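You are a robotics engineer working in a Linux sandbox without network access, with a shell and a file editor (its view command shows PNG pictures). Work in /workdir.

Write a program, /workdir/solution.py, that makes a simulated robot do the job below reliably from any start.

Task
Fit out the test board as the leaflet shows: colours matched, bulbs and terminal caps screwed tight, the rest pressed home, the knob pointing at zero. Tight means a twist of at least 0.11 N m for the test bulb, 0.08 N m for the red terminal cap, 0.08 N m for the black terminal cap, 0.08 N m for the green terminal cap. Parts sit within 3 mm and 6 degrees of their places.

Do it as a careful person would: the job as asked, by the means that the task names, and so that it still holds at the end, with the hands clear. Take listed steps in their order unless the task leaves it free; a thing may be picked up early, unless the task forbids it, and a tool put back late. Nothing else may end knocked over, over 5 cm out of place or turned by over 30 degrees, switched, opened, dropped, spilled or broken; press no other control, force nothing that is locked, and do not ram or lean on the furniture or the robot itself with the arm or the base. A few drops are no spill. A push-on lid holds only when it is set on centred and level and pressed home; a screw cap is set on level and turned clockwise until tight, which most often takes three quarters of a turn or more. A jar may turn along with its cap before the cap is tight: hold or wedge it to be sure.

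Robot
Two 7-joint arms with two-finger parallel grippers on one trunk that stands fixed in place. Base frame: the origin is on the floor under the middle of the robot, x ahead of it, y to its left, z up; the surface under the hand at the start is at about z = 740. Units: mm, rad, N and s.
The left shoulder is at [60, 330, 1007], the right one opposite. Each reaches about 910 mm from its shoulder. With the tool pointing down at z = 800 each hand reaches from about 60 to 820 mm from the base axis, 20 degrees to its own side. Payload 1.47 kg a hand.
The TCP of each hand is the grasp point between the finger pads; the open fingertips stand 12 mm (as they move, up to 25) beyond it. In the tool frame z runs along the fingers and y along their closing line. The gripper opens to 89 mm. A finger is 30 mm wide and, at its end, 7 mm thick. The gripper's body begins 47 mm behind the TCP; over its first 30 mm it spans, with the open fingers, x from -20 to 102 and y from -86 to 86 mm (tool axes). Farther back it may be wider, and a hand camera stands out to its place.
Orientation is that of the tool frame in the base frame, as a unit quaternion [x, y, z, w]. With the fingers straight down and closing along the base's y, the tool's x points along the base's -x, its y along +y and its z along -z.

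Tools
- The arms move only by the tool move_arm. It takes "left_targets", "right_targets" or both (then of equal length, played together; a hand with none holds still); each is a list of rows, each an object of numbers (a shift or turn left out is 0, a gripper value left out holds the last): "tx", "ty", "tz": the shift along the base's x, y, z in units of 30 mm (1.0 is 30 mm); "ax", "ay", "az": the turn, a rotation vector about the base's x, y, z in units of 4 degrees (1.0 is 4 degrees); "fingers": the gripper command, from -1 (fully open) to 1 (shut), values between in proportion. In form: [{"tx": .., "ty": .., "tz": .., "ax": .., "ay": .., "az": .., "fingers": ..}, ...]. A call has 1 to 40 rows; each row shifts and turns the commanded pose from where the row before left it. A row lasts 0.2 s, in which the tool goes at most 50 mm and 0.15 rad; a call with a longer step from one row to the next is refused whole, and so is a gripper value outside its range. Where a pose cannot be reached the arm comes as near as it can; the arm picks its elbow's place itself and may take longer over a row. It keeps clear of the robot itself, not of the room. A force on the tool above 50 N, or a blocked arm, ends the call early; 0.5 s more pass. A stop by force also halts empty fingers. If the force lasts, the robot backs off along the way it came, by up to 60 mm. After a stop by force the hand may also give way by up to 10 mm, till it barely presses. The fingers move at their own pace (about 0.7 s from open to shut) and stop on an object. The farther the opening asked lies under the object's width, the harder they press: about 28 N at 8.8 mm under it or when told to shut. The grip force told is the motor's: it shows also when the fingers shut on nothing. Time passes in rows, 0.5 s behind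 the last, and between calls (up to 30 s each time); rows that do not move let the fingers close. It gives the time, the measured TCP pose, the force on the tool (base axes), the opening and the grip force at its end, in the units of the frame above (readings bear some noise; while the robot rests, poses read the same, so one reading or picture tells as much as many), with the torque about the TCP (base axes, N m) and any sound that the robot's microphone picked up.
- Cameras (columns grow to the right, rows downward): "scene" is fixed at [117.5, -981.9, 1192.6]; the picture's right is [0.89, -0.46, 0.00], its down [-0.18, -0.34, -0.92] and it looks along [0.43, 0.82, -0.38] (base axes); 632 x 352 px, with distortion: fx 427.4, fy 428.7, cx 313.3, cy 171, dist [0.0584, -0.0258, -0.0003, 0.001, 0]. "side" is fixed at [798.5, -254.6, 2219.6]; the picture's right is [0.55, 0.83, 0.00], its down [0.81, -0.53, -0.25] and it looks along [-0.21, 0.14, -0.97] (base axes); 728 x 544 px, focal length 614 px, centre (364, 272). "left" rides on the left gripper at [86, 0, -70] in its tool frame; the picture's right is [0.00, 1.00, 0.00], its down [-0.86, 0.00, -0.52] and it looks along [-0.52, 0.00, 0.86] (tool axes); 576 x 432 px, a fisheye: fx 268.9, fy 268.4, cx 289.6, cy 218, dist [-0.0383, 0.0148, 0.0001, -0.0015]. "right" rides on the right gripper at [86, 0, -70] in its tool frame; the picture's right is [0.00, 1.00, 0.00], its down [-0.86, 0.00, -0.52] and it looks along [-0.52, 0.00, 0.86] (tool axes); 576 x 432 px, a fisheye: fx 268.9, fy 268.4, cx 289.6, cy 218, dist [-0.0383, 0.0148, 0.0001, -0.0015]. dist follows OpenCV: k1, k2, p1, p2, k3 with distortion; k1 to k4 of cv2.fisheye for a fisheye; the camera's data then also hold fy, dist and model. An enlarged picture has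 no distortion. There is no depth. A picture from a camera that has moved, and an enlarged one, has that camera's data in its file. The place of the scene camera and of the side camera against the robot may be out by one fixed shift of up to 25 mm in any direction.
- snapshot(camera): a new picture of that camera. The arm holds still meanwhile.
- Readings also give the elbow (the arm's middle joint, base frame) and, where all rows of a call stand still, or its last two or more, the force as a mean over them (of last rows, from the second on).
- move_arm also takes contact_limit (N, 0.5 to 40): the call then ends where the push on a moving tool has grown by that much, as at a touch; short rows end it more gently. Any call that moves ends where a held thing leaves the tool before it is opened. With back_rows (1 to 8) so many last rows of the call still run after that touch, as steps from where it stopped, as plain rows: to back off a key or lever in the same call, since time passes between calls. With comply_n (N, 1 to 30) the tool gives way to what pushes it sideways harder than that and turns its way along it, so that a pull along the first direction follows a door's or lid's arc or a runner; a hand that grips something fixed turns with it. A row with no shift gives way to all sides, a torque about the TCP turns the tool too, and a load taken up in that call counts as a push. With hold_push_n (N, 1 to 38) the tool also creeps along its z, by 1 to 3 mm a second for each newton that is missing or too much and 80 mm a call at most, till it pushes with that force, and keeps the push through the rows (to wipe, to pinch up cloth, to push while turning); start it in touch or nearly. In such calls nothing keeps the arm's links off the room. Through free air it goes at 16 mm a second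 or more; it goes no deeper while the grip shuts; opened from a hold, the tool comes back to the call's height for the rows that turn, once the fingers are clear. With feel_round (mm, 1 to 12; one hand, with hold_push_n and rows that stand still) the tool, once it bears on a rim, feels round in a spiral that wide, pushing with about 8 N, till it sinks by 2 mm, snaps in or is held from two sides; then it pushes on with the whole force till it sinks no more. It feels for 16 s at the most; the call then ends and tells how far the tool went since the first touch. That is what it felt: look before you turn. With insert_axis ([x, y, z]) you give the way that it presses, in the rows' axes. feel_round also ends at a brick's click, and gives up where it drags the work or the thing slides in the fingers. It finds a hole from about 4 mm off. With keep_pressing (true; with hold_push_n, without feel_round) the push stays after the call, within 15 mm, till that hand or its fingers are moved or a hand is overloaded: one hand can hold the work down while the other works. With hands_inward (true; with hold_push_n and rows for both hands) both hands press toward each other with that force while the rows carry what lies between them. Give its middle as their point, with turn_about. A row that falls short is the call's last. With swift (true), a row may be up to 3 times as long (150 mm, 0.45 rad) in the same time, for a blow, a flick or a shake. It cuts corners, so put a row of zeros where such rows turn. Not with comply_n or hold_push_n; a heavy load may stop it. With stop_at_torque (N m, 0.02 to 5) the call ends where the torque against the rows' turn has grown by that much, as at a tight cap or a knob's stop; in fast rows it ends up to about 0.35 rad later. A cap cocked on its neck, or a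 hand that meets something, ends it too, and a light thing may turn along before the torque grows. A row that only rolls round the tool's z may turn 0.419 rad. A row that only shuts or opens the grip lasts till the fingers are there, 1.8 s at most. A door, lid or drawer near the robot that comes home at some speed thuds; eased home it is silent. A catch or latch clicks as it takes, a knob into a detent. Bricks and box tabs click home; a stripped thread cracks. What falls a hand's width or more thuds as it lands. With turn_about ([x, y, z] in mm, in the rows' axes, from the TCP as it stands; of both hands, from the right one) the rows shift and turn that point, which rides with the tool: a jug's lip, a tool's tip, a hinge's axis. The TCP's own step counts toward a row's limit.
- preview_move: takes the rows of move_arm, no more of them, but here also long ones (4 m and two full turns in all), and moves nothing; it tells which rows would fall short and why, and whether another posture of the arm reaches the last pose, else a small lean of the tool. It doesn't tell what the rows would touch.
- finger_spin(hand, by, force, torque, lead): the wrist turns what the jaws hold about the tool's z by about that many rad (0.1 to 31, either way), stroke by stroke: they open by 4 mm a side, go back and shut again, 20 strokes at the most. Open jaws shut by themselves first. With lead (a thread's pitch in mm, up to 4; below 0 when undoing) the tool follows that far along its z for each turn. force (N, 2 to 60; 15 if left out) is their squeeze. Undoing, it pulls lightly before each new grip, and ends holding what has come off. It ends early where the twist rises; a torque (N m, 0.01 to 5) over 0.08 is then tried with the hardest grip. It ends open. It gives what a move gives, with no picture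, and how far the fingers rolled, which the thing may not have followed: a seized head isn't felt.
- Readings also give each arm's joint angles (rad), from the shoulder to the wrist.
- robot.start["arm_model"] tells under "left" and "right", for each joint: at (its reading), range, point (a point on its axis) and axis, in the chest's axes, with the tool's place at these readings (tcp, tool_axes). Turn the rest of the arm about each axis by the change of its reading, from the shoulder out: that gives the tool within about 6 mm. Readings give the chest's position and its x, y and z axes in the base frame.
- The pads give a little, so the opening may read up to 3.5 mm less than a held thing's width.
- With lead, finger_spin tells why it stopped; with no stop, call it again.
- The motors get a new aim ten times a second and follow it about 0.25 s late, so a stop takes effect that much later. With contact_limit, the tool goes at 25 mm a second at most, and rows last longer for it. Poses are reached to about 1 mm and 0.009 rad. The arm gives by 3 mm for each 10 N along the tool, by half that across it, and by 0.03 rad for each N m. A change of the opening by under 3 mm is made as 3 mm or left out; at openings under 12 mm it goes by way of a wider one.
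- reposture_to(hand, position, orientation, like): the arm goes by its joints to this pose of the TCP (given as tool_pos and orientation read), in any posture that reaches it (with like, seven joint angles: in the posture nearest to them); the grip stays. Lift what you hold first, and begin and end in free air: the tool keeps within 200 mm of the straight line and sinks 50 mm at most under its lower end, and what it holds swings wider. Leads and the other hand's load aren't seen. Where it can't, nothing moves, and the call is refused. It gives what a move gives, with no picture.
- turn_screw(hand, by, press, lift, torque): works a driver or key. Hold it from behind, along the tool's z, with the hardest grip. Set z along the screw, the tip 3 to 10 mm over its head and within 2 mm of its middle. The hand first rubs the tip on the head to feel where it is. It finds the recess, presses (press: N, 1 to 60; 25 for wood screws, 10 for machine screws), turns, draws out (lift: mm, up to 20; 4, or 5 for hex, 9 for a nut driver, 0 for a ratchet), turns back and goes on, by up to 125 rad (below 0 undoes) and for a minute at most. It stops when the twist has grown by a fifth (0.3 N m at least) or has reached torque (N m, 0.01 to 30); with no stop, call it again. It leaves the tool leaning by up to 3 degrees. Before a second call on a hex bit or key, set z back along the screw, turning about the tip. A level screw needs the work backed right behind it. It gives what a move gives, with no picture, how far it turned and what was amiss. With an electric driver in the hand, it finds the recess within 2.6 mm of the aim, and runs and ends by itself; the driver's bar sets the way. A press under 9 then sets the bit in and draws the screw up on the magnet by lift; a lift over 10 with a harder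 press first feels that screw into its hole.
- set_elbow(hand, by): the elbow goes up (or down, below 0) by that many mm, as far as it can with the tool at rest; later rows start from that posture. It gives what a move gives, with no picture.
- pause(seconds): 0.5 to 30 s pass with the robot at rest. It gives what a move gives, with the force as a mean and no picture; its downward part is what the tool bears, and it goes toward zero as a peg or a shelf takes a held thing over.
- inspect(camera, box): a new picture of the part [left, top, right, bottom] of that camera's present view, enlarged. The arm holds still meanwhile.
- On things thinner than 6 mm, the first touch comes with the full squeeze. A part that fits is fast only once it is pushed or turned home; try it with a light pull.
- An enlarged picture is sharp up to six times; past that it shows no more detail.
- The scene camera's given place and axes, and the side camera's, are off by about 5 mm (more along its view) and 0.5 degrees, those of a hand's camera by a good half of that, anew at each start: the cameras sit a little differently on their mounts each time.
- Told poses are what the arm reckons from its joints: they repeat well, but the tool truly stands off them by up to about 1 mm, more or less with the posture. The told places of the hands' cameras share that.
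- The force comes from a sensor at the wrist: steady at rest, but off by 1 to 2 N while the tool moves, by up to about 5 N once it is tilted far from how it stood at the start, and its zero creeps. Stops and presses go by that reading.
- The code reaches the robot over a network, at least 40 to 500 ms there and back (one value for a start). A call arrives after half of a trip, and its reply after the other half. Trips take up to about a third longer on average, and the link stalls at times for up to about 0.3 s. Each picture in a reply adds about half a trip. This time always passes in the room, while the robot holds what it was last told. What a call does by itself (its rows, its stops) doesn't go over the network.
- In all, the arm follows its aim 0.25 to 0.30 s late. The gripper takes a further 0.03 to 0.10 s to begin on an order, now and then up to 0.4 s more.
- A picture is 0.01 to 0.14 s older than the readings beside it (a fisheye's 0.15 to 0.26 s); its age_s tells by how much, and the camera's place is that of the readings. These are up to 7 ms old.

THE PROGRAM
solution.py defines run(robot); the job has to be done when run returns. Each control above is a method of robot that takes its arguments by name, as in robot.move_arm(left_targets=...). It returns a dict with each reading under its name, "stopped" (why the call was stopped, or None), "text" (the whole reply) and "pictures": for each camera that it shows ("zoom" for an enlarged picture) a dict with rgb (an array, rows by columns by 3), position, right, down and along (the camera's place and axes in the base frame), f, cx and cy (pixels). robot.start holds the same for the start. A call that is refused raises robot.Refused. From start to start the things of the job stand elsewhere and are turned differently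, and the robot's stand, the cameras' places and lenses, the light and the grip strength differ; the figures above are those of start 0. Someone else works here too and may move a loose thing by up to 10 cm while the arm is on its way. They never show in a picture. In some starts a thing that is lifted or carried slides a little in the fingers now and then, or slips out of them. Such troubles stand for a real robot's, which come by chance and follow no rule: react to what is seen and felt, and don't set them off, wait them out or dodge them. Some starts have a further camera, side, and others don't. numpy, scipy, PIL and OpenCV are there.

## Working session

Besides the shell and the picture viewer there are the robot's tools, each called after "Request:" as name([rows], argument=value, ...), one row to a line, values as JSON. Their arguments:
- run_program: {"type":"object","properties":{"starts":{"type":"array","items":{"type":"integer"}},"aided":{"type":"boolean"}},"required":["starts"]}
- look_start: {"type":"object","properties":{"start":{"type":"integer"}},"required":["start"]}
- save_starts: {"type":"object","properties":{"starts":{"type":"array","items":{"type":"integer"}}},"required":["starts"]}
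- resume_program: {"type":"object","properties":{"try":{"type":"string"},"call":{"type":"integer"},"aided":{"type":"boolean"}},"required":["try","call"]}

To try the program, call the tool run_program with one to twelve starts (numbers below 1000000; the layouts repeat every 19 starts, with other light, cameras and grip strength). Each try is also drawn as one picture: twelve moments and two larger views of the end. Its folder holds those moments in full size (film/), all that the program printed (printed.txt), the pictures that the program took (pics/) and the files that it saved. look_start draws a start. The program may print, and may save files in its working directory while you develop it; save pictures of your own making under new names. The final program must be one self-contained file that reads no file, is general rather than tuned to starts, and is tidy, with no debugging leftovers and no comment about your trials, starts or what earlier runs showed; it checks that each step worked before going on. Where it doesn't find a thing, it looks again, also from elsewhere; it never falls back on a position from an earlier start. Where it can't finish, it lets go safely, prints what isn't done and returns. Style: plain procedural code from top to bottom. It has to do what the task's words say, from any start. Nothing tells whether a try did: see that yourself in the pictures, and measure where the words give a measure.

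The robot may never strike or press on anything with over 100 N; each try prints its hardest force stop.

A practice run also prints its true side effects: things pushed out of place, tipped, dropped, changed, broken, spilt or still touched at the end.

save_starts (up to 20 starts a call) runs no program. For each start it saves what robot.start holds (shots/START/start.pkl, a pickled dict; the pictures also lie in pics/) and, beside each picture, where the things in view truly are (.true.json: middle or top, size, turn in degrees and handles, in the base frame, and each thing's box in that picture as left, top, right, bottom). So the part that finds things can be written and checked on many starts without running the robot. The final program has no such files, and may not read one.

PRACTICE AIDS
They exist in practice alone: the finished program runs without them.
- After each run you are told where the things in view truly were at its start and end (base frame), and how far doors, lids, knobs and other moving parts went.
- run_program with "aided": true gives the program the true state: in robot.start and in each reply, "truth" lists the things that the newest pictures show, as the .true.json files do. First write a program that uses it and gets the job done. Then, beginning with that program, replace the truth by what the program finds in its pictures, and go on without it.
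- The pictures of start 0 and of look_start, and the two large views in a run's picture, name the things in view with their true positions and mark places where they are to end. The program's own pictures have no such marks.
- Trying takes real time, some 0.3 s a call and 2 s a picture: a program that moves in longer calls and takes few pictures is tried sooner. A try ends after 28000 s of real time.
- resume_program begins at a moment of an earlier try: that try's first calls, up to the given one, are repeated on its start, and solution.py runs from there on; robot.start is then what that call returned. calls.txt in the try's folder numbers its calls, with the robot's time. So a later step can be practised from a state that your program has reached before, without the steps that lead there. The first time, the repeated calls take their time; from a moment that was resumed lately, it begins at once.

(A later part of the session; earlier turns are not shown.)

Request:
run_program(starts=[420,421,422,423,424,425,426,427,428,429,430,432])

```text
start 420: the program ran to its end; ended at 2132 s after 828 calls; force stops 1, the hardest at 50 N; side effects: none; picture: runs/065_start420/film.png
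truly, at the start (base frame, mm): test bulb middle [674.0, 182.0, 759.0], turned 100.0 degrees; test bulb middle [634.0, 134.0, 759.0], turned 165.0 degrees; fuse carrier middle [639.0, -200.0, 752.0], turned -176.0 degrees; fuse carrier middle [678.0, -336.0, 752.0], turned 30.0 degrees; black capacitor middle [338.0, 50.0, 752.0], turned -125.0 degrees; shorting link middle [295.0, 349.0, 746.0], turned 68.0 degrees; yellow capacitor middle [532.0, 101.0, 753.0], turned 68.0 degrees; shorting link middle [670.0, 354.0, 746.0], turned -30.0 degrees; blue capacitor middle [323.0, -29.0, 755.0], turned -160.0 degrees; shorting link middle [293.0, -239.0, 746.0], turned -26.0 degrees; red capacitor middle [664.0, 40.0, 756.0], turned 143.0 degrees; shorting link middle [646.0, -42.0, 746.0], turned -165.0 degrees; regulator knob middle [380.0, -356.0, 749.0], turned -111.0 degrees; orange lens middle [737.0, -464.0, 748.0], turned 165.0 degrees; green lens middle [400.0, -501.0, 748.0], turned 86.0 degrees; red terminal cap middle [431.0, -308.0, 749.0], turned 144.0 degrees
truly, at the end (base frame, mm): test bulb middle [549.0, -45.0, 816.0], turned -26.0 degrees; test bulb middle [549.0, 35.0, 816.0], turned 21.0 degrees; fuse carrier middle [547.0, -250.0, 797.0], turned 90.0 degrees; fuse carrier middle [546.0, -195.0, 797.0], turned -90.0 degrees; black capacitor middle [481.0, 43.0, 805.0], turned -90.0 degrees; shorting link middle [417.0, -69.0, 793.0], turned -90.0 degrees; yellow capacitor middle [481.0, -13.0, 807.0], turned -90.0 degrees; shorting link middle [397.0, 43.0, 793.0], turned 90.0 degrees; blue capacitor middle [481.0, -69.0, 808.0], turned -90.0 degrees; shorting link middle [417.0, -13.0, 793.0], turned 90.0 degrees; red capacitor middle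 [481.0, -125.0, 810.0], turned 90.0 degrees; shorting link middle [398.0, -125.0, 793.0], turned -90.0 degrees; regulator knob middle [467.0, -199.0, 786.0], turned -90.0 degrees; orange lens middle [487.0, -261.0, 783.0], turned 139.0 degrees; green lens middle [449.0, -261.0, 783.0], turned 114.0 degrees; red terminal cap middle [401.0, -177.0, 791.0], turned 93.0 degrees
The board is fitted out.

start 421: the program ran to its end; ended at 157 s after 88 calls; force stops 0; side effects: none; picture: runs/065_start421/film.png
truly, at the start (base frame, mm): test bulb middle [729.0, 316.0, 759.0], turned -168.0 degrees; test bulb middle [610.0, 185.0, 782.0], turned -90.0 degrees; fuse carrier middle [427.0, -464.0, 752.0], turned 122.0 degrees; fuse carrier middle [593.0, -575.0, 752.0], turned -87.0 degrees; black capacitor middle [461.0, 410.0, 752.0], turned 97.0 degrees; shorting link middle [746.0, 179.0, 746.0], turned 119.0 degrees; yellow capacitor middle [327.0, 50.0, 753.0], turned 143.0 degrees; shorting link middle [579.0, 339.0, 746.0], turned 112.0 degrees; blue capacitor middle [463.0, 107.0, 755.0], turned -89.0 degrees; shorting link middle [371.0, 385.0, 746.0], turned -159.0 degrees; red capacitor middle [321.0, 257.0, 756.0], turned 27.0 degrees; shorting link middle [334.0, 146.0, 746.0], turned -152.0 degrees; regulator knob middle [504.0, -447.0, 749.0], turned -100.0 degrees; orange lens middle [380.0, -372.0, 748.0], turned -155.0 degrees; green lens middle [376.0, -334.0, 748.0], turned 146.0 degrees; red terminal cap middle [347.0, -285.0, 749.0], turned 33.0 degrees
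truly, at the end (base frame, mm): test bulb middle [729.0, 316.0, 759.0], turned -168.0 degrees; test bulb middle [610.0, 185.0, 782.0], turned -90.0 degrees; fuse carrier middle [427.0, -464.0, 752.0], turned 122.0 degrees; fuse carrier middle [593.0, -575.0, 752.0], turned -87.0 degrees; black capacitor middle [461.0, 410.0, 752.0], turned 97.0 degrees; shorting link middle [746.0, 179.0, 746.0], turned 119.0 degrees; yellow capacitor middle [327.0, 50.0, 753.0], turned 143.0 degrees; shorting link middle [579.0, 339.0, 746.0], turned 112.0 degrees; blue capacitor middle [463.0, 107.0, 755.0], turned -89.0 degrees; shorting link middle [371.0, 385.0, 746.0], turned -159.0 degrees; red capacitor middle [321.0, 257.0, 756.0], turned 27.0 degrees; shorting link middle [334.0, 146.0, 746.0], turned -152.0 degrees; regulator knob middle [504.0, -447.0, 749.0], turned -100.0 degrees; orange lens middle [380.0, -372.0, 748.0], turned -155.0 degrees; green lens middle [376.0, -334.0, 748.0], turned 146.0 degrees; red terminal cap middle [347.0, -285.0, 749.0], turned 33.0 degrees
Nothing is done: the board was not found

start 422: the program ran to its end; ended at 1892 s after 915 calls; force stops 0; side effects: none; picture: runs/065_start422/film.png
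truly, at the start (base frame, mm): test bulb middle [739.0, 418.0, 764.0], turned -38.0 degrees; test bulb middle [852.0, 343.0, 759.0], turned -13.0 degrees; fuse carrier middle [683.0, -298.0, 754.0], turned -8.0 degrees; fuse carrier middle [404.0, -207.0, 752.0], turned -79.0 degrees; black capacitor middle [527.0, 312.0, 752.0], turned -75.0 degrees; shorting link middle [431.0, 601.0, 746.0], turned -40.0 degrees; yellow capacitor middle [667.0, 313.0, 753.0], turned 68.0 degrees; shorting link middle [513.0, 562.0, 746.0], turned -14.0 degrees; blue capacitor middle [715.0, 289.0, 755.0], turned 84.0 degrees; shorting link middle [652.0, 588.0, 746.0], turned 155.0 degrees; red capacitor middle [755.0, 544.0, 756.0], turned -58.0 degrees; shorting link middle [404.0, 267.0, 746.0], turned -24.0 degrees; regulator knob middle [476.0, -164.0, 749.0], turned -113.0 degrees; orange lens middle [394.0, -23.0, 748.0], turned -81.0 degrees; green lens middle [664.0, -378.0, 748.0], turned 96.0 degrees; red terminal cap middle [411.0, -102.0, 749.0], turned 99.0 degrees
truly, at the end (base frame, mm): test bulb middle [649.0, 235.0, 816.0], turned 20.0 degrees; test bulb middle [649.0, 155.0, 816.0], turned -5.0 degrees; fuse carrier middle [646.0, -50.0, 796.0], turned 90.0 degrees; fuse carrier middle [647.0, 5.0, 796.0], turned -90.0 degrees; black capacitor middle [581.0, 242.0, 805.0], turned -90.0 degrees; shorting link middle [516.0, 187.0, 793.0], turned 90.0 degrees; yellow capacitor middle [581.0, 187.0, 807.0], turned -90.0 degrees; shorting link middle [498.0, 243.0, 793.0], turned 89.0 degrees; blue capacitor middle [581.0, 131.0, 808.0], turned -90.0 degrees; shorting link middle [517.0, 131.0, 793.0], turned 90.0 degrees; red capacitor middle [581.0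, 74.0, 810.0], turned 90.0 degrees; shorting link middle [497.0, 75.0, 793.0], turned -90.0 degrees; regulator knob middle [567.0, 1.0, 786.0], turned -90.0 degrees; orange lens middle [587.0, -61.0, 783.0], turned -81.0 degrees; green lens middle [549.0, -61.0, 783.0], turned 128.0 degrees; red terminal cap middle [501.0, 23.0, 791.0], turned 104.0 degrees
Setback: the fuse slipped out of the fingers
Setback: the left hand was stopped on its way
Setback: the fuse slipped out of the fingers
Setback: the bulb is not where it was
Setback: the bulb slipped out of the fingers
The board is fitted out.

start 423: the program ran to its end; ended at 1931 s after 802 calls; force stops 0; side effects: none; picture: runs/065_start423/film.png
truly, at the start (base frame, mm): test bulb middle [701.0, 327.0, 759.0], turned 106.0 degrees; test bulb middle [612.0, 217.0, 759.0], turned 49.0 degrees; fuse carrier middle [585.0, -514.0, 752.0], turned 58.0 degrees; fuse carrier middle [344.0, -332.0, 752.0], turned 151.0 degrees; black capacitor middle [740.0, 197.0, 752.0], turned -163.0 degrees; shorting link middle [360.0, 101.0, 746.0], turned 61.0 degrees; yellow capacitor middle [683.0, 418.0, 753.0], turned -89.0 degrees; shorting link middle [416.0, 216.0, 746.0], turned -34.0 degrees; blue capacitor middle [363.0, 13.0, 755.0], turned 95.0 degrees; shorting link middle [392.0, 478.0, 746.0], turned -146.0 degrees; red capacitor middle [526.0, 497.0, 756.0], turned 111.0 degrees; shorting link middle [342.0, 388.0, 746.0], turned 121.0 degrees; regulator knob middle [484.0, -317.0, 749.0], turned 73.0 degrees; orange lens middle [360.0, -89.0, 748.0], turned -173.0 degrees; green lens middle [573.0, -239.0, 748.0], turned -157.0 degrees; red terminal cap middle [347.0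, -252.0, 749.0], turned 175.0 degrees
truly, at the end (base frame, mm): test bulb middle [599.0, 135.0, 816.0], turned -81.0 degrees; test bulb middle [599.0, 55.0, 816.0], turned 60.0 degrees; fuse carrier middle [597.0, -150.0, 796.0], turned -90.0 degrees; fuse carrier middle [597.0, -95.0, 796.0], turned 90.0 degrees; black capacitor middle [531.0, 143.0, 805.0], turned 90.0 degrees; shorting link middle [447.0, 143.0, 793.0], turned -88.0 degrees; yellow capacitor middle [531.0, 86.0, 807.0], turned 90.0 degrees; shorting link middle [466.0, 31.0, 793.0], turned -90.0 degrees; blue capacitor middle [531.0, 31.0, 808.0], turned 90.0 degrees; shorting link middle [466.0, 87.0, 793.0], turned 90.0 degrees; red capacitor middle [531.0, -25.0, 810.0], turned 90.0 degrees; shorting link middle [448.0, -25.0, 793.0], turned -91.0 degrees; regulator knob middle [517.0, -99.0, 786.0], turned -90.0 degrees; orange lens middle [537.0, -161.0, 783.0], turned -172.0 degrees; green lens middle [499.0, -161.0, 783.0], turned 175.0 degrees; red terminal cap middle [451.0, -77.0, 791.0], turned -178.0 degrees
Setback: the bulb is not where it was
Setback: the link is not where it was
The board is fitted out.

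start 424: the program ran to its end; ended at 1874 s after 805 calls; force stops 0; side effects: none; picture: runs/065_start424/film.png
truly, at the start (base frame, mm): test bulb middle [560.0, 325.0, 782.0], turned -90.0 degrees; test bulb middle [701.0, 272.0, 759.0], turned 29.0 degrees; fuse carrier middle [311.0, -230.0, 752.0], turned 30.0 degrees; fuse carrier middle [536.0, -513.0, 752.0], turned 99.0 degrees; black capacitor middle [521.0, 432.0, 752.0], turned 160.0 degrees; shorting link middle [413.0, 159.0, 746.0], turned -106.0 degrees; yellow capacitor middle [305.0, 408.0, 753.0], turned 61.0 degrees; shorting link middle [288.0, 307.0, 746.0], turned 1.0 degrees; blue capacitor middle [440.0, 423.0, 755.0], turned 139.0 degrees; shorting link middle [699.0, 142.0, 746.0], turned 92.0 degrees; red capacitor middle [311.0, 151.0, 756.0], turned -118.0 degrees; shorting link middle [243.0, -94.0, 746.0], turned -173.0 degrees; regulator knob middle [356.0, -385.0, 749.0], turned -116.0 degrees; orange lens middle [542.0, -286.0, 748.0], turned 175.0 degrees; green lens middle [295.0, -379.0, 748.0], turned 96.0 degrees; red terminal cap middle [381.0, -297.0, 749.0], turned 61.0 degrees
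truly, at the end (base frame, mm): test bulb middle [549.0, 85.0, 816.0], turned -112.0 degrees; test bulb middle [549.0, 5.0, 816.0], turned 12.0 degrees; fuse carrier middle [547.0, -145.0, 796.0], turned 90.0 degrees; fuse carrier middle [547.0, -200.0, 796.0], turned -90.0 degrees; black capacitor middle [481.0, 93.0, 805.0], turned 90.0 degrees; shorting link middle [398.0, -75.0, 793.0], turned -91.0 degrees; yellow capacitor middle [481.0, 37.0, 807.0], turned -90.0 degrees; shorting link middle [417.0, -19.0, 793.0], turned -90.0 degrees; blue capacitor middle [481.0, -19.0, 808.0], turned 90.0 degrees; shorting link middle [397.0, 93.0, 793.0], turned 90.0 degrees; red capacitor middle [481.0, -74.0, 810.0], turned -90.0 degrees; shorting link middle [416.0, 37.0, 793.0], turned 91.0 degrees; regulator knob middle [467.0, -149.0, 786.0], turned -90.0 degrees; orange lens middle [487.0, -211.0, 783.0], turned 176.0 degrees; green lens middle [449.0, -211.0, 783.0], turned 129.0 degrees; red terminal cap middle [401.0, -127.0, 791.0], turned 64.0 degrees
Setback: the link could not be picked up
Setback: the green lens had to be left to find its own rest
The board is fitted out.

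start 425: the program ran to its end; ended at 1922 s after 820 calls; force stops 0; side effects: none; picture: runs/065_start425/film.png
truly, at the start (base frame, mm): test bulb middle [739.0, 583.0, 759.0], turned -154.0 degrees; test bulb middle [660.0, 385.0, 782.0], turned -90.0 degrees; fuse carrier middle [745.0, -139.0, 752.0], turned -22.0 degrees; fuse carrier middle [628.0, -386.0, 752.0], turned -176.0 degrees; black capacitor middle [396.0, 461.0, 752.0], turned -71.0 degrees; shorting link middle [414.0, 299.0, 746.0], turned -102.0 degrees; yellow capacitor middle [419.0, 52.0, 753.0], turned -97.0 degrees; shorting link middle [378.0, 384.0, 746.0], turned 44.0 degrees; blue capacitor middle [425.0, 225.0, 755.0], turned -111.0 degrees; shorting link middle [731.0, 328.0, 746.0], turned 74.0 degrees; red capacitor middle [468.0, 553.0, 756.0], turned 127.0 degrees; shorting link middle [727.0, 175.0, 746.0], turned 143.0 degrees; regulator knob middle [542.0, -297.0, 749.0], turned 94.0 degrees; orange lens middle [496.0, -252.0, 748.0], turned 27.0 degrees; green lens middle [447.0, -162.0, 748.0], turned 74.0 degrees; red terminal cap middle [415.0, -209.0, 749.0], turned -72.0 degrees
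truly, at the end (base frame, mm): test bulb middle [649.0, 155.0, 816.0], turned -109.0 degrees; test bulb middle [649.0, 235.0, 816.0], turned -81.0 degrees; fuse carrier middle [646.0, -50.0, 796.0], turned 90.0 degrees; fuse carrier middle [647.0, 5.0, 796.0], turned -90.0 degrees; black capacitor middle [581.0, 243.0, 805.0], turned -90.0 degrees; shorting link middle [497.0, 243.0, 793.0], turned 89.0 degrees; yellow capacitor middle [581.0, 187.0, 807.0], turned -90.0 degrees; shorting link middle [516.0, 187.0, 793.0], turned 89.0 degrees; blue capacitor middle [581.0, 131.0, 808.0], turned -90.0 degrees; shorting link middle [516.0, 131.0, 793.0], turned -91.0 degrees; red capacitor middle [581.0, 74.0, 810.0], turned 90.0 degrees; shorting link middle [497.0, 75.0, 793.0], turned -90.0 degrees; regulator knob middle [567.0, 1.0, 786.0], turned -90.0 degrees; orange lens middle [587.0, -61.0, 783.0], turned 59.0 degrees; green lens middle [549.0, -61.0, 783.0], turned 74.0 degrees; red terminal cap middle [501.0, 23.0, 791.0], turned -36.0 degrees
Setback: the bulb is not where it was
The board is fitted out.

start 426: the program ran to its end; ended at 2132 s after 830 calls; force stops 1, the hardest at 50 N; side effects: none; picture: runs/065_start426/film.png
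truly, at the start (base frame, mm): test bulb middle [841.0, 262.0, 759.0], turned -34.0 degrees; test bulb middle [734.0, 290.0, 758.0], turned 61.0 degrees; fuse carrier middle [386.0, -307.0, 752.0], turned -2.0 degrees; fuse carrier middle [442.0, -244.0, 752.0], turned -168.0 degrees; black capacitor middle [795.0, 411.0, 752.0], turned 11.0 degrees; shorting link middle [390.0, 282.0, 746.0], turned 10.0 degrees; yellow capacitor middle [473.0, 530.0, 753.0], turned 178.0 degrees; shorting link middle [433.0, 39.0, 746.0], turned -15.0 degrees; blue capacitor middle [578.0, 536.0, 755.0], turned -82.0 degrees; shorting link middle [422.0, 124.0, 746.0], turned 123.0 degrees; red capacitor middle [676.0, 527.0, 756.0], turned 21.0 degrees; shorting link middle [412.0, 205.0, 746.0], turned 176.0 degrees; regulator knob middle [517.0, -247.0, 749.0], turned -103.0 degrees; orange lens middle [374.0, -106.0, 748.0], turned -131.0 degrees; green lens middle [440.0, -330.0, 748.0], turned -178.0 degrees; red terminal cap middle [420.0, -68.0, 749.0], turned 101.0 degrees
truly, at the end (base frame, mm): test bulb middle [649.0, 105.0, 816.0], turned 40.0 degrees; test bulb middle [649.0, 185.0, 816.0], turned 17.0 degrees; fuse carrier middle [646.0, -100.0, 797.0], turned 90.0 degrees; fuse carrier middle [646.0, -45.0, 796.0], turned 90.0 degrees; black capacitor middle [581.0, 193.0, 805.0], turned -90.0 degrees; shorting link middle [517.0, 81.0, 793.0], turned -90.0 degrees; yellow capacitor middle [581.0, 136.0, 807.0], turned 90.0 degrees; shorting link middle [497.0, 25.0, 793.0], turned 90.0 degrees; blue capacitor middle [581.0, 80.0, 808.0], turned 90.0 degrees; shorting link middle [497.0, 193.0, 793.0], turned -90.0 degrees; red capacitor middle [581.0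, 24.0, 810.0], turned 90.0 degrees; shorting link middle [516.0, 137.0, 793.0], turned -89.0 degrees; regulator knob middle [567.0, -49.0, 786.0], turned -90.0 degrees; orange lens middle [587.0, -111.0, 783.0], turned -101.0 degrees; green lens middle [549.0, -111.0, 783.0], turned -149.0 degrees; red terminal cap middle [501.0, -27.0, 791.0], turned 109.0 degrees
The board is fitted out.

start 427: the program ran to its end; ended at 1980 s after 883 calls; force stops 0; side effects: none; picture: runs/065_start427/film.png
truly, at the start (base frame, mm): test bulb middle [586.0, 373.0, 759.0], turned 166.0 degrees; test bulb middle [710.0, 185.0, 782.0], turned -90.0 degrees; fuse carrier middle [662.0, -323.0, 752.0], turned -21.0 degrees; fuse carrier middle [459.0, -184.0, 752.0], turned -6.0 degrees; black capacitor middle [570.0, 131.0, 752.0], turned 87.0 degrees; shorting link middle [820.0, 228.0, 746.0], turned -123.0 degrees; yellow capacitor middle [627.0, 129.0, 753.0], turned 116.0 degrees; shorting link middle [846.0, 157.0, 746.0], turned 150.0 degrees; blue capacitor middle [450.0, 113.0, 755.0], turned -2.0 degrees; shorting link middle [766.0, 117.0, 746.0], turned -109.0 degrees; red capacitor middle [412.0, 39.0, 756.0], turned 105.0 degrees; shorting link middle [836.0, 70.0, 746.0], turned 149.0 degrees; regulator knob middle [598.0, -436.0, 749.0], turned -74.0 degrees; orange lens middle [469.0, -288.0, 748.0], turned -107.0 degrees; green lens middle [442.0, -328.0, 748.0], turned -145.0 degrees; red terminal cap middle [516.0, -332.0, 749.0], turned -114.0 degrees
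truly, at the end (base frame, mm): test bulb middle [699.0, -45.0, 816.0], turned 10.0 degrees; test bulb middle [699.0, 35.0, 816.0], turned -85.0 degrees; fuse carrier middle [697.0, -250.0, 796.0], turned 90.0 degrees; fuse carrier middle [696.0, -195.0, 796.0], turned 90.0 degrees; black capacitor middle [631.0, 43.0, 805.0], turned -90.0 degrees; shorting link middle [567.0, -69.0, 793.0], turned -90.0 degrees; yellow capacitor middle [631.0, -13.0, 807.0], turned 90.0 degrees; shorting link middle [567.0, -13.0, 793.0], turned -90.0 degrees; blue capacitor middle [631.0, -68.0, 808.0], turned -90.0 degrees; shorting link middle [547.0, 43.0, 793.0], turned -89.0 degrees; red capacitor middle [631.0, -125.0, 810.0], turned 90.0 degrees; shorting link middle [548.0, -125.0, 793.0], turned -91.0 degrees; regulator knob middle [617.0, -199.0, 786.0], turned -89.0 degrees; orange lens middle [637.0, -261.0, 783.0], turned -136.0 degrees; green lens middle [599.0, -261.0, 783.0], turned -146.0 degrees; red terminal cap middle [551.0, -177.0, 791.0], turned -106.0 degrees
Setback: the link had to be dragged free
Setback: the red terminal cap could not be picked up
The board is fitted out.

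start 428: the program ran to its end; ended at 2235 s after 927 calls; force stops 0; side effects: none; picture: runs/065_start428/film.png
truly, at the start (base frame, mm): test bulb middle [510.0, 325.0, 782.0], turned -90.0 degrees; test bulb middle [591.0, 153.0, 759.0], turned 43.0 degrees; fuse carrier middle [572.0, -285.0, 752.0], turned -84.0 degrees; fuse carrier middle [602.0, -135.0, 752.0], turned 12.0 degrees; black capacitor middle [373.0, 154.0, 752.0], turned -27.0 degrees; shorting link middle [413.0, 407.0, 746.0], turned -75.0 degrees; yellow capacitor middle [675.0, 285.0, 753.0], turned -142.0 degrees; shorting link middle [240.0, 315.0, 746.0], turned -78.0 degrees; blue capacitor middle [596.0, 261.0, 755.0], turned -93.0 degrees; shorting link middle [263.0, 35.0, 746.0], turned 40.0 degrees; red capacitor middle [232.0, 418.0, 756.0], turned -84.0 degrees; shorting link middle [501.0, 178.0, 746.0], turned 38.0 degrees; regulator knob middle [351.0, -394.0, 749.0], turned 79.0 degrees; orange lens middle [245.0, -166.0, 748.0], turned -135.0 degrees; green lens middle [613.0, -365.0, 748.0], turned 129.0 degrees; red terminal cap middle [278.0, -370.0, 749.0], turned -97.0 degrees
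truly, at the end (base frame, mm): test bulb middle [499.0, 85.0, 816.0], turned -113.0 degrees; test bulb middle [499.0, 5.0, 816.0], turned 34.0 degrees; fuse carrier middle [496.0, -145.0, 796.0], turned -90.0 degrees; fuse carrier middle [498.0, -200.0, 796.0], turned 90.0 degrees; black capacitor middle [431.0, 93.0, 805.0], turned -90.0 degrees; shorting link middle [366.0, 37.0, 793.0], turned 89.0 degrees; yellow capacitor middle [431.0, 37.0, 807.0], turned 90.0 degrees; shorting link middle [367.0, -19.0, 793.0], turned -90.0 degrees; blue capacitor middle [431.0, -18.0, 808.0], turned 90.0 degrees; shorting link middle [347.0, 93.0, 793.0], turned -90.0 degrees; red capacitor middle [431.0, -75.0, 810.0], turned 90.0 degrees; shorting link middle [348.0, -75.0, 793.0], turned 90.0 degrees; regulator knob middle [417.0, -149.0, 786.0], turned -89.0 degrees; orange lens middle [437.0, -211.0, 783.0], turned -135.0 degrees; green lens middle [399.0, -211.0, 783.0], turned 157.0 degrees; red terminal cap middle [351.0, -127.0, 791.0], turned -81.0 degrees
Setback: the bulb is not where it was
Setback: the right hand was stopped on its way
Setback: the red capacitor slipped out of the fingers
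Setback: the right hand was stopped on its way
Setback: the red capacitor slipped out of the fingers
The board is fitted out.

start 429: the program ran to its end; ended at 2077 s after 891 calls; force stops 0; side effects: none; picture: runs/065_start429/film.png
truly, at the start (base frame, mm): test bulb middle [684.0, 472.0, 759.0], turned -114.0 degrees; test bulb middle [633.0, 230.0, 758.0], turned -149.0 degrees; fuse carrier middle [760.0, -61.0, 752.0], turned 63.0 degrees; fuse carrier middle [471.0, -407.0, 752.0], turned 51.0 degrees; black capacitor middle [756.0, 336.0, 752.0], turned -100.0 degrees; shorting link middle [427.0, 205.0, 746.0], turned 15.0 degrees; yellow capacitor middle [503.0, 451.0, 753.0], turned -53.0 degrees; shorting link middle [367.0, 408.0, 746.0], turned -130.0 degrees; blue capacitor middle [418.0, 509.0, 755.0], turned 32.0 degrees; shorting link middle [762.0, 139.0, 746.0], turned 5.0 degrees; red capacitor middle [568.0, 479.0, 756.0], turned -90.0 degrees; shorting link middle [415.0, 418.0, 746.0], turned 43.0 degrees; regulator knob middle [574.0, -328.0, 749.0], turned -78.0 degrees; orange lens middle [672.0, -455.0, 748.0], turned -162.0 degrees; green lens middle [765.0, -129.0, 748.0], turned 153.0 degrees; red terminal cap middle [491.0, -271.0, 749.0], turned -47.0 degrees
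truly, at the end (base frame, mm): test bulb middle [649.0, 135.0, 816.0], turned -83.0 degrees; test bulb middle [649.0, 55.0, 816.0], turned -15.0 degrees; fuse carrier middle [646.0, -150.0, 796.0], turned 90.0 degrees; fuse carrier middle [647.0, -95.0, 796.0], turned -90.0 degrees; black capacitor middle [581.0, 142.0, 805.0], turned 90.0 degrees; shorting link middle [497.0, 143.0, 793.0], turned -90.0 degrees; yellow capacitor middle [581.0, 87.0, 807.0], turned 90.0 degrees; shorting link middle [517.0, 31.0, 793.0], turned -90.0 degrees; blue capacitor middle [581.0, 31.0, 808.0], turned 90.0 degrees; shorting link middle [516.0, 87.0, 793.0], turned -90.0 degrees; red capacitor middle [581.0, -25.0, 810.0], turned 90.0 degrees; shorting link middle [497.0, -25.0, 793.0], turned -90.0 degrees; regulator knob middle [567.0, -99.0, 786.0], turned -90.0 degrees; orange lens middle [587.0, -161.0, 783.0], turned 20.0 degrees; green lens middle [549.0, -161.0, 783.0], turned 123.0 degrees; red terminal cap middle [501.0, -77.0, 791.0], turned 13.0 degrees
Setback: the bulb is not where it was
The board is fitted out.

start 430: the program ran to its end; ended at 1951 s after 889 calls; force stops 0; side effects: none; picture: runs/065_start430/film.png
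truly, at the start (base frame, mm): test bulb middle [518.0, 280.0, 759.0], turned 161.0 degrees; test bulb middle [720.0, 225.0, 758.0], turned -85.0 degrees; fuse carrier middle [491.0, -435.0, 752.0], turned 1.0 degrees; fuse carrier middle [619.0, -417.0, 752.0], turned -160.0 degrees; black capacitor middle [373.0, 420.0, 752.0], turned -5.0 degrees; shorting link middle [871.0, 305.0, 746.0], turned 128.0 degrees; yellow capacitor middle [392.0, 36.0, 753.0], turned -67.0 degrees; shorting link middle [610.0, 254.0, 746.0], turned -168.0 degrees; blue capacitor middle [594.0, 555.0, 755.0], turned -41.0 degrees; shorting link middle [787.0, 398.0, 746.0], turned -72.0 degrees; red capacitor middle [416.0, 232.0, 756.0], turned 156.0 degrees; shorting link middle [808.0, 283.0, 746.0], turned 148.0 degrees; regulator knob middle [482.0, -336.0, 749.0], turned -43.0 degrees; orange lens middle [538.0, -225.0, 748.0], turned 0.0 degrees; green lens middle [600.0, -186.0, 748.0], turned -174.0 degrees; red terminal cap middle [411.0, -48.0, 749.0], turned -29.0 degrees
truly, at the end (base frame, mm): test bulb middle [649.0, 105.0, 816.0], turned -40.0 degrees; test bulb middle [649.0, 185.0, 816.0], turned 19.0 degrees; fuse carrier middle [646.0, -100.0, 797.0], turned -90.0 degrees; fuse carrier middle [646.0, -45.0, 796.0], turned -90.0 degrees; black capacitor middle [581.0, 193.0, 805.0], turned -90.0 degrees; shorting link middle [497.0, 25.0, 793.0], turned -90.0 degrees; yellow capacitor middle [581.0, 138.0, 807.0], turned -90.0 degrees; shorting link middle [497.0, 193.0, 793.0], turned 90.0 degrees; blue capacitor middle [581.0, 82.0, 808.0], turned 90.0 degrees; shorting link middle [516.0, 81.0, 793.0], turned 90.0 degrees; red capacitor middle [581.0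, 25.0, 810.0], turned -90.0 degrees; shorting link middle [516.0, 137.0, 793.0], turned 90.0 degrees; regulator knob middle [567.0, -49.0, 786.0], turned -90.0 degrees; orange lens middle [587.0, -111.0, 783.0], turned 1.0 degrees; green lens middle [549.0, -111.0, 783.0], turned -174.0 degrees; red terminal cap middle [501.0, -27.0, 791.0], turned -22.0 degrees
Setback: the link had to be dragged free
Setback: the yellow capacitor is not where it was
Setback: the link slipped out of the fingers
Setback: the link slipped out of the fingers
The board is fitted out.

start 432: the program ran to its end; ended at 2082 s after 952 calls; force stops 0; side effects: none; picture: runs/065_start432/film.png
truly, at the start (base frame, mm): test bulb middle [719.0, 430.0, 759.0], turned 6.0 degrees; test bulb middle [679.0, 299.0, 758.0], turned -49.0 degrees; fuse carrier middle [652.0, -396.0, 754.0], turned -126.0 degrees; fuse carrier middle [561.0, -314.0, 752.0], turned -115.0 degrees; black capacitor middle [661.0, 255.0, 776.0], turned -160.0 degrees; shorting link middle [518.0, 166.0, 746.0], turned -114.0 degrees; yellow capacitor middle [382.0, -159.0, 753.0], turned 72.0 degrees; shorting link middle [680.0, 175.0, 746.0], turned 110.0 degrees; blue capacitor middle [415.0, 161.0, 755.0], turned -151.0 degrees; shorting link middle [333.0, 245.0, 746.0], turned -36.0 degrees; red capacitor middle [358.0, 79.0, 756.0], turned -7.0 degrees; shorting link middle [395.0, 420.0, 746.0], turned -110.0 degrees; regulator knob middle [561.0, -407.0, 749.0], turned -61.0 degrees; orange lens middle [607.0, -518.0, 748.0], turned -158.0 degrees; green lens middle [472.0, -593.0, 748.0], turned 92.0 degrees; red terminal cap middle [476.0, -267.0, 749.0], turned 6.0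 degrees
truly, at the end (base frame, mm): test bulb middle [599.0, 5.0, 816.0], turned 56.0 degrees; test bulb middle [599.0, 85.0, 816.0], turned 130.0 degrees; fuse carrier middle [596.0, -200.0, 796.0], turned 90.0 degrees; fuse carrier middle [597.0, -145.0, 797.0], turned -90.0 degrees; black capacitor middle [531.0, 93.0, 805.0], turned 90.0 degrees; shorting link middle [447.0, -75.0, 793.0], turned -90.0 degrees; yellow capacitor middle [531.0, 37.0, 807.0], turned 90.0 degrees; shorting link middle [466.0, 37.0, 793.0], turned 90.0 degrees; blue capacitor middle [531.0, -19.0, 808.0], turned 90.0 degrees; shorting link middle [447.0, 93.0, 793.0], turned -90.0 degrees; red capacitor middle [531.0, -75.0, 810.0], turned 90.0 degrees; shorting link middle [466.0, -19.0, 793.0], turned 90.0 degrees; regulator knob middle [517.0, -149.0, 786.0], turned -90.0 degrees; orange lens middle [537.0, -211.0, 783.0], turned -155.0 degrees; green lens middle [499.0, -211.0, 783.0], turned 93.0 degrees; red terminal cap middle [451.0, -127.0, 791.0], turned -21.0 degrees
Setback: the left hand was stopped on its way
Setback: the blue capacitor slipped out of the fingers
Setback: the right hand was stopped on its way
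Setback: the red capacitor slipped out of the fingers
The board is fitted out.
```

```bash
cd /workdir && cmp solution.py dev/final_064.py; sed -n 639,966p solution.py; cut -c1-60 runs/065_start421/calls.txt | awk '{print $4}' | sort | uniq -c; ls runs/065_start421/pics | grep png | sort -n | tr '\n' ' '
```

```text
# ---------------------------------------------------------------- pictures

def camera_pose(picture):
    return frame(picture["right"], picture["along"], picture["position"])


def photo(hand, target, radius):
    """An enlarged picture from a hand's camera of what lies within a radius round a point."""
    lens = world.robot.start["pictures"][hand]
    x, y, z = apply(inverse(tool(hand) @ world.mount[hand] @ world.mount_error[hand]), target)
    off_axis = np.arctan2(np.hypot(x, y), z)
    pixel = [lens["cx"], lens["cy"]] + lens["f"] * off_axis * (1 + lens["dist"][0] * off_axis ** 2) * unit([x, y])
    half = np.clip(lens["f"] * np.arctan2(radius, np.linalg.norm([x, y, z])), 40, 150)
    pixel = np.clip(pixel, half, np.array(lens["rgb"].shape[1::-1]) - half)
    picture = call("inspect", camera=hand, box=[int(v) for v in np.r_[pixel - half, pixel + half]])["pictures"]["zoom"]
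    return SimpleNamespace(hand=hand, rgb=picture["rgb"], f=picture["f"], told=camera_pose(picture),
                           centre=np.array([picture["cx"], picture["cy"]]),
                           hands={h: (tool(h), max(round(opening(h)), 0)) for h in HANDS})


def eye(view):
    return view.told @ world.mount_error[view.hand]


def project(view, points):
    local = apply(inverse(eye(view)), points)
    return view.f * local[..., :2] / np.maximum(local[..., 2:], 1.0) + view.centre


def viewpoint(hand, target, direction, distance, outward, pitch):
    """The tool pose whose camera looks at a target along a direction, pitched off the tool's z."""
    place = frame(outward, direction) @ turn(Y, pitch)
    return shift(target - distance * unit(direction) - apply(place, world.mount[hand][:3, 3])) @ place


def look(target, radius, distance, direction=-Z, hands=HANDS, yaw=0):
    """Moves a camera to look at a point, as nearly along the direction as it can, and takes a picture."""
    choices = []
    for hand, tilt, side, spin, pitch in product(hands, (0, 14, 28, 42), range(0, 360, 45), (0, -50, 50), (14, 26, 2)):
        if tilt or not side:
            along = -Z * np.cos(np.radians(tilt)) + heading(side) * np.sin(np.radians(tilt))
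            outward = apply(turn(Z, yaw + spin), target - SHOULDER[hand]) * [1, 1, 0]
            cost = (np.degrees(np.arccos(np.clip(along @ unit(direction), -1, 1))) + abs(spin) / 4 + abs(pitch - 14) / 4
                    + np.linalg.norm(target - tool(hand)[:3, 3]) / 100)
            choices.append((cost, hand, along, outward, pitch))
    tried = 0
    for _, hand, along, outward, pitch in sorted(choices, key=lambda choice: choice[0]):
        place = viewpoint(hand, target, along, distance, outward, pitch)
        q = posture(hand, place)
        if q is not None and fits(hand, place, q, outline(hand, OPEN), ROOMY) and tried < 4:
            tried += 1
            with suppress(Setback):
                travel(hand, place, OPEN)
                return photo(hand, target, radius)
    return None


def survey():
    """Pictures of the whole table from above, each place from two sides; each survey from other spots."""
    views, aside = [], 45 * heading(135 * world.surveys) * bool(world.surveys)
    world.surveys += 1
    for hand in HANDS:
        rest(OTHER[hand])
        for column, y in enumerate((80, 240, 400, 560)):
            for x in (320, 550, 780)[::1 if column % 2 == 0 else -1]:
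                views.append(look(aside + [x, SIDE[hand] * y, world.table], 180, 370, hands=[hand]))
    return [view for view in views if view is not None]


def begin(robot):
    """What is known before anything has been looked at: whatever stands far off may be tall."""
    world.robot, world.readings, world.sounds = robot, robot.start, []
    world.steps, world.parts, world.held = list(STEPS), [], dict.fromkeys(HANDS)
    world.to_look_at, world.failed_grasps, world.not_done = [], [], []
    world.surveys, world.survey_due = 0, False
    world.mount = {h: inverse(tool(h)) @ camera_pose(robot.start["pictures"][h]) for h in HANDS}
    world.mount_error = {h: np.eye(4) for h in HANDS}
    world.cast = dict.fromkeys(HANDS, (0.0, 0.0))
    world.table = 740.0
    x = MAP_CORNER[0] + CELL * np.arange(MAP_SHAPE[0])
    profile = np.interp(x, [560, 720, 860, 862], [100, 280, 280, 900])
    world.fixtures = np.tile(world.table + profile[:, None], (1, MAP_SHAPE[1])).astype(np.float32)
    redraw()


# ---------------------------------------------------------------- colours

# Bounds of log(red / green), log(green / blue) and log brightness.
COLOURS = {"table": ((0.2, 0.56), (-0.05, 0.23), (0, 9)),
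           "cream": ((-0.06, 0.12), (0.09, 0.3), (4.7, 9)),
           "wood": ((-0.06, 0.42), (0.22, 0.7), (0, 9)),
           "black": ((-0.16, 0.19), (-0.16, 0.19), (0, 4.9)),
           "white": ((-0.15, 0.18), (-0.15, 0.18), (4.55, 9)),
           "metal": ((-0.16, 0.2), (-0.16, 0.19), (0, 9)),
           "brass": ((-0.05, 0.55), (0.24, 2), (0, 9)),
           "red": ((0.56, 3), (-0.1, 0.42), (0, 9)),
           "orange": ((0.12, 1.2), (0.4, 3), (0, 9)),
           "yellow": ((-0.15, 0.24), (0.43, 3), (0, 9)),
           "green": ((-3, -0.22), (0.15, 2), (0, 9)),
           "blue": ((-2, -0.1), (-2, -0.12), (0, 9))}
TABLE_TONE = (0.37, 0.09)


def tones(view, rgb):
    red, green, blue = np.moveaxis(np.log(rgb[..., :3] + np.float32(4)), -1, 0)
    cast = world.cast[view.hand]
    return np.stack([red - green - cast[0], green - blue - cast[1], (red + green + blue) / 3], -1)


def likeness(tone, colour):
    """From 1, well within the colour's bounds, to -1, well outside them."""
    low, high = np.float32(COLOURS[colour]).T
    inside = np.minimum(tone - low, high - tone) / np.float32([0.05, 0.05, 0.15])
    return np.clip(np.minimum(np.minimum(inside[..., 0], inside[..., 1]), inside[..., 2]), -1, 1)


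def balance_colours(views):
    """Measures each camera's colour cast on the table top."""
    for hand in HANDS:
        world.cast[hand] = (0.0, 0.0)
        tone = np.vstack([tones(v, v.rgb[::8, ::8]).reshape(-1, 3) for v in views if v.hand == hand])
        world.cast[hand] = (np.median(tone[likeness(tone, "table") > 0, :2], axis=0) - TABLE_TONE).tolist()


def overhead(view, image, corner, shape, step, level):
    """A view's image laid onto a level grid whose rows run along x; NaN where it shows nothing."""
    lens = np.array([[view.f, 0, view.centre[0]], [0, view.f, view.centre[1]], [0, 0, 1]])
    grid = np.array([[0, step, corner[0]], [step, 0, corner[1]], [0, 0, level], [0, 0, 1]])
    return cv2.warpPerspective(np.float32(image), lens @ inverse(eye(view))[:3] @ grid, shape[::-1],
                               flags=cv2.INTER_LINEAR | cv2.WARP_INVERSE_MAP, borderValue=(np.nan,) * 4)


def mosaic(views, images, level, combine=np.add):
    """The views' images over the whole map: their mean, or their least or greatest; -1 where none shows."""
    total, count = np.zeros(MAP_SHAPE, np.float32), np.zeros(MAP_SHAPE, np.float32)
    for view, image in zip(views, images):
        layer = overhead(view, image, MAP_CORNER, MAP_SHAPE, CELL, level)
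        shown = np.isfinite(layer)
        total = np.where(shown, np.where(count > 0, combine(total, layer), layer), total)
        count += shown
    return np.where(count > 0, total / (np.maximum(count, 1) if combine is np.add else 1), -1)


def colour_mosaic(views, colour, level, combine=np.add):
    return mosaic(views, (likeness(tones(v, v.rgb), colour) for v in views), level, combine)


def patches(mask, least_area):
    """The connected patches of a map, largest first, each as its points' x and y."""
    count, labels, stats, _ = cv2.connectedComponentsWithStats(np.uint8(mask))
    return [np.float32(MAP_CORNER + CELL * np.argwhere(labels == k))
            for k in sorted(range(1, count), key=lambda k: -stats[k, 4]) if stats[k, 4] * CELL ** 2 >= least_area]


def paint(image, points, value):
    """Fills the convex hull of points given as column and row."""
    hull = cv2.convexHull(np.int32(np.clip(points, -8000, 8000) * 16))
    return cv2.fillConvexPoly(image, hull, value, shift=4)


def footprint(points):
    return paint(np.zeros(MAP_SHAPE, np.uint8), (points[:, 1::-1] - MAP_CORNER[::-1]) / CELL, 1) > 0


def opened(mask, size):
    return cv2.morphologyEx(np.uint8(mask), cv2.MORPH_OPEN, np.ones((size, size))) > 0


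# ---------------------------------------------------------------- the board and the cameras

def peak(score):
    """Where a map is highest, to a fraction of a cell."""
    i, j = np.add(np.unravel_index(score[1:-1, 1:-1].argmax(), np.subtract(score.shape, 2)), 1)
    return [i, j] + np.clip([(a - c) / (2 * min(a + c - 2 * b, -1e-9))
                             for a, b, c in (score[i - 1:i + 2, j], score[i, j - 1:j + 2])], -1, 1)


def best_rectangle(image, half, yaws):
    """The rectangle of this half size within which a map is highest and round which it is lowest: how well it
    matches, from -1 to 1, its turn and its pose."""
    options = []
    for yaw in yaws:
        pattern = np.zeros((240, 240), np.float32)
        for grow, value in ((14, -1), (0, 1)):
            corners = apply(turn(Z, yaw), box(*np.outer(np.add(half, grow), (-1, 1)), (0,)))
            paint(pattern, corners[:, 1::-1] / CELL + 120, value)
        score = cv2.matchTemplate(np.float32(image), pattern / np.abs(pattern).sum(), cv2.TM_CCORR)
        options.append((score.max(), yaw, shift([*MAP_CORNER + CELL * (peak(score) + 120), 0]) @ turn(Z, yaw)))
    return max(options)


def find_board(views):
    """Roughly, by its cream face."""
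    level = world.table + BOARD_HEIGHT
    face = best_rectangle(colour_mosaic(views, "cream", level), np.subtract(BOARD_HALF, 6), range(-20, 21, 2))
    world.board = shift(level * Z) @ face[2]


def find_holes(view, reach):
    """The board's empty holes in a view, as their numbers and pixels."""
    step, places, scores = 0.25, apply(world.board, HOLES), {}
    pattern = -np.float32(np.clip(2.2 - step * np.hypot(*np.mgrid[-18:19, -18:19]), 0, 0.4))
    count = int(reach / step)
    grey = view.rgb.mean(2)
    for number, place in enumerate(places):
        patch = overhead(view, grey, place[:2] - step * (count + 18), (2 * count + 37,) * 2, step, place[2])
        if np.isfinite(patch).all():
            scores[number] = cv2.matchTemplate(patch, pattern, cv2.TM_CCOEFF_NORMED)
    if len(scores) < 8:
        return [], []
    near = np.hypot(*(np.moveaxis(np.indices((2 * count + 1,) * 2), 0, -1) - peak(sum(scores.values()))).T).T < 8
    numbers = [n for n, score in scores.items() if score[near].max() > 0.6]
    spots = [places[n] + [*(step * (peak(np.where(near, scores[n], -1)) - count)), 0] for n in numbers]
    return numbers, project(view, np.reshape(spots, (-1, 3)))


def small_move(change):
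    """The pose for three shifts in mm and a rotation vector in degrees."""
    return pose(Rotation.from_rotvec(np.radians(change[3:])).as_matrix(), change[:3])


def true_up(views):
    """Fits the board's pose and the cameras' mounting errors to the holes; the arms may stand a little off."""
    rough, values = world.board, np.zeros(16)
    for reach in (10, 4):
        seen = [(view, *find_holes(view, reach)) for view in views]
        seen = [sight for sight in seen if len(sight[1]) >= 8]
        if min(sum(sight[0].hand == hand for sight in seen) for hand in HANDS) < 2:
            return False

        def misfit(values):
            world.board = rough @ small_move(np.r_[values[:3], 0, 0, values[3]])
            world.mount_error = {"left": small_move(values[4:10]), "right": small_move(values[10:16])}
            pixels = [(project(view, apply(world.board, HOLES[numbers]) + off) - spots).ravel() / 0.4
                      for (view, numbers, spots), off in zip(seen, values[16:].reshape(-1, 3))]
            return np.concatenate(pixels + [values[16:] / 0.4, values[2:3] / 0.7,
                                            values[4:16] / np.tile([3, 3, 3, 0.4, 0.4, 0.4], 2)])

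        fit = least_squares(misfit, np.r_[values[:16], np.zeros(3 * len(seen))], loss="soft_l1", max_nfev=30)
        values, error = fit.x, np.median(np.abs(misfit(fit.x)))
    world.table = world.board[2, 3] - BOARD_HEIGHT
    return error < 1.5


# ---------------------------------------------------------------- the other fixtures

RACK_HEIGHT = 16.0
RACK_HALVES = ((140.5, 80.5), (37.5, 60.5))
LEAFLET_HEIGHT = 275.0
LEAFLET_SLOPE = 2.2


def find_racks(views, room):
    """The wooden racks within a part of the map, each as its corners, below and above in turn."""
    wood, racks = np.where(room, colour_mosaic(views, "wood", world.table + RACK_HEIGHT - 1), -1), []
    for half in RACK_HALVES:
        yaw = best_rectangle(wood, half, range(-90, 90, 9))[1]
        share, _, place = best_rectangle(wood, half, yaw + np.arange(-5.25, 5.3, 0.75))
        if share > 0.2:
            corners = np.multiply(half, [(-1, -1), (-1, 1), (1, 1), (1, -1)])
            racks.append(apply(place, [(x, y, world.table + z) for x, y in corners for z in (0, RACK_HEIGHT)]))
            wood[footprint(racks[-1])] = -1
    return racks


def find_leaflet(views, on_table):
    """The ends of the leaflet's foot: the straight near edge of the large white patch, left end last."""
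    white = colour_mosaic(views, "white", world.table, np.maximum) > 0
    bare = colour_mosaic(views, "table", world.table, np.maximum) > 0
    x = MAP_CORNER[0] + CELL * np.arange(MAP_SHAPE[0])[:, None]
    found = patches(opened(white & ~bare & on_table & (x > world.board[0, 3] + 120), 5), 15000)
    if not found:
        return None
    front = np.array([(found[0][found[0][:, 1] == y, 0].min(), y) for y in np.unique(found[0][:, 1])])
    lines = [np.polyfit(*front[[k, k + 40]].T[::-1], 1) for k in range(0, len(front) - 40, 3)]
    on_line = max((np.abs(np.polyval(line, front[:, 1]) - front[:, 0]) < 3 for line in lines), key=np.sum)
    line = np.polyfit(*front[on_line].T[::-1], 1)
    return np.array([[np.polyval(line, y), y, world.table] for y in front[on_line, 1][[0, -1]]])


def map_fixtures(views):
    """Finds the table's edges, the racks and the leaflet, and draws them and the board into the map of heights."""
    table = patches(opened(colour_mosaic(views, "table", world.table) > 0.3, 5), 3000)
    (near, right), (far, left) = np.percentile(np.vstack(table), [0.02, 99.98], axis=0)
    world.table_top = box((near, far), (right, left), (world.table,))
    on_table = footprint(world.table_top)
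    world.clutter = [(colour, apply(world.board, body)) for colour, body in BOARD_BODIES]
    room = on_table & ~footprint(apply(world.board, box((-121, 121), (-191, 191), (0,))))
    ground = np.moveaxis(np.indices(MAP_SHAPE), 0, -1) * CELL + MAP_CORNER
    fixtures = np.where(ground[..., 0] > far - 10, world.table + 900, world.table)
    foot = find_leaflet(views, on_table)
    if foot is not None:
        along, width = unit(foot[1] - foot[0]), np.linalg.norm(foot[1] - foot[0])
        leaflet = frame(np.cross(along, Z), Z, foot[0])
        back, across = np.moveaxis((ground - foot[0, :2]) @ leaflet[:2, :2], -1, 0)
        covered = (back > -2) & (across > -4) & (across < width + 4)
        rise = np.clip(LEAFLET_SLOPE * (back + 4), 0, LEAFLET_HEIGHT)
        fixtures = np.maximum(fixtures, world.table + covered * rise)
        sheet = [(-2, 0), (LEAFLET_HEIGHT / LEAFLET_SLOPE, LEAFLET_HEIGHT), (230, LEAFLET_HEIGHT), (230, 0)]
        world.clutter.append(("white", apply(leaflet, [(x, y, z) for x, z in sheet for y in (-4, width + 4)])))
        room &= ~covered
    world.racks = find_racks(views, room)
    for body in [apply(world.board, body) for _, body in BOARD_BODIES] + world.racks:
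        fixtures = np.maximum(fixtures, footprint(body) * body[:, 2].max())
    world.fixtures = np.float32(fixtures)
    redraw()


def get_bearings():
    """Surveys the table, finds the board, trues up the cameras on it and maps the fixtures. Gives the views."""
    views = survey()
    balance_colours(views)
    find_board(views)
    map_fixtures(views)
    close_ups = []
    for distance in (200, 250):
        holes = apply(world.board, HOLES.mean(0))
        for hand in HANDS[::-1]:
            outward = unit((holes - SHOULDER[hand]) * [1, 1, 0])
            for yaw, lean in ((-110, 0 * Z), (-40, 0.5 * np.cross(outward, Z)), (0, 0.5 * outward), (110, 0 * Z)):
                close_ups.append(look(holes, 105, distance, lean - Z, [hand], yaw))
            rest(hand)
        if true_up(views + [view for view in close_ups if view is not None]):
            map_fixtures(views)
            return views
    raise Setback("the board was not found")


     40 inspect
     23 move_arm
     25 reposture_to
000_left.png 000_right.png 000_scene.png 000_side.png 004_zoom.png 006_zoom.png 009_zoom.png 011_zoom.png 014_zoom.png 016_zoom.png 019_zoom.png 021_zoom.png 024_zoom.png 026_zoom.png 029_zoom.png 031_zoom.png 035_zoom.png 038_zoom.png 040_zoom.png 043_zoom.png 045_zoom.png 048_zoom.png 050_zoom.png 053_zoom.png 055_zoom.png 058_zoom.png 060_zoom.png 063_zoom.png 066_zoom.png 068_zoom.png 071_zoom.png 073_zoom.png 078_zoom.png 080_zoom.png 084_zoom.png 086_zoom.png 090_zoom.png 092_zoom.png 095_zoom.png 098_zoom.png 102_zoom.png 104_zoom.png 107_zoom.png 110_zoom.png 
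```

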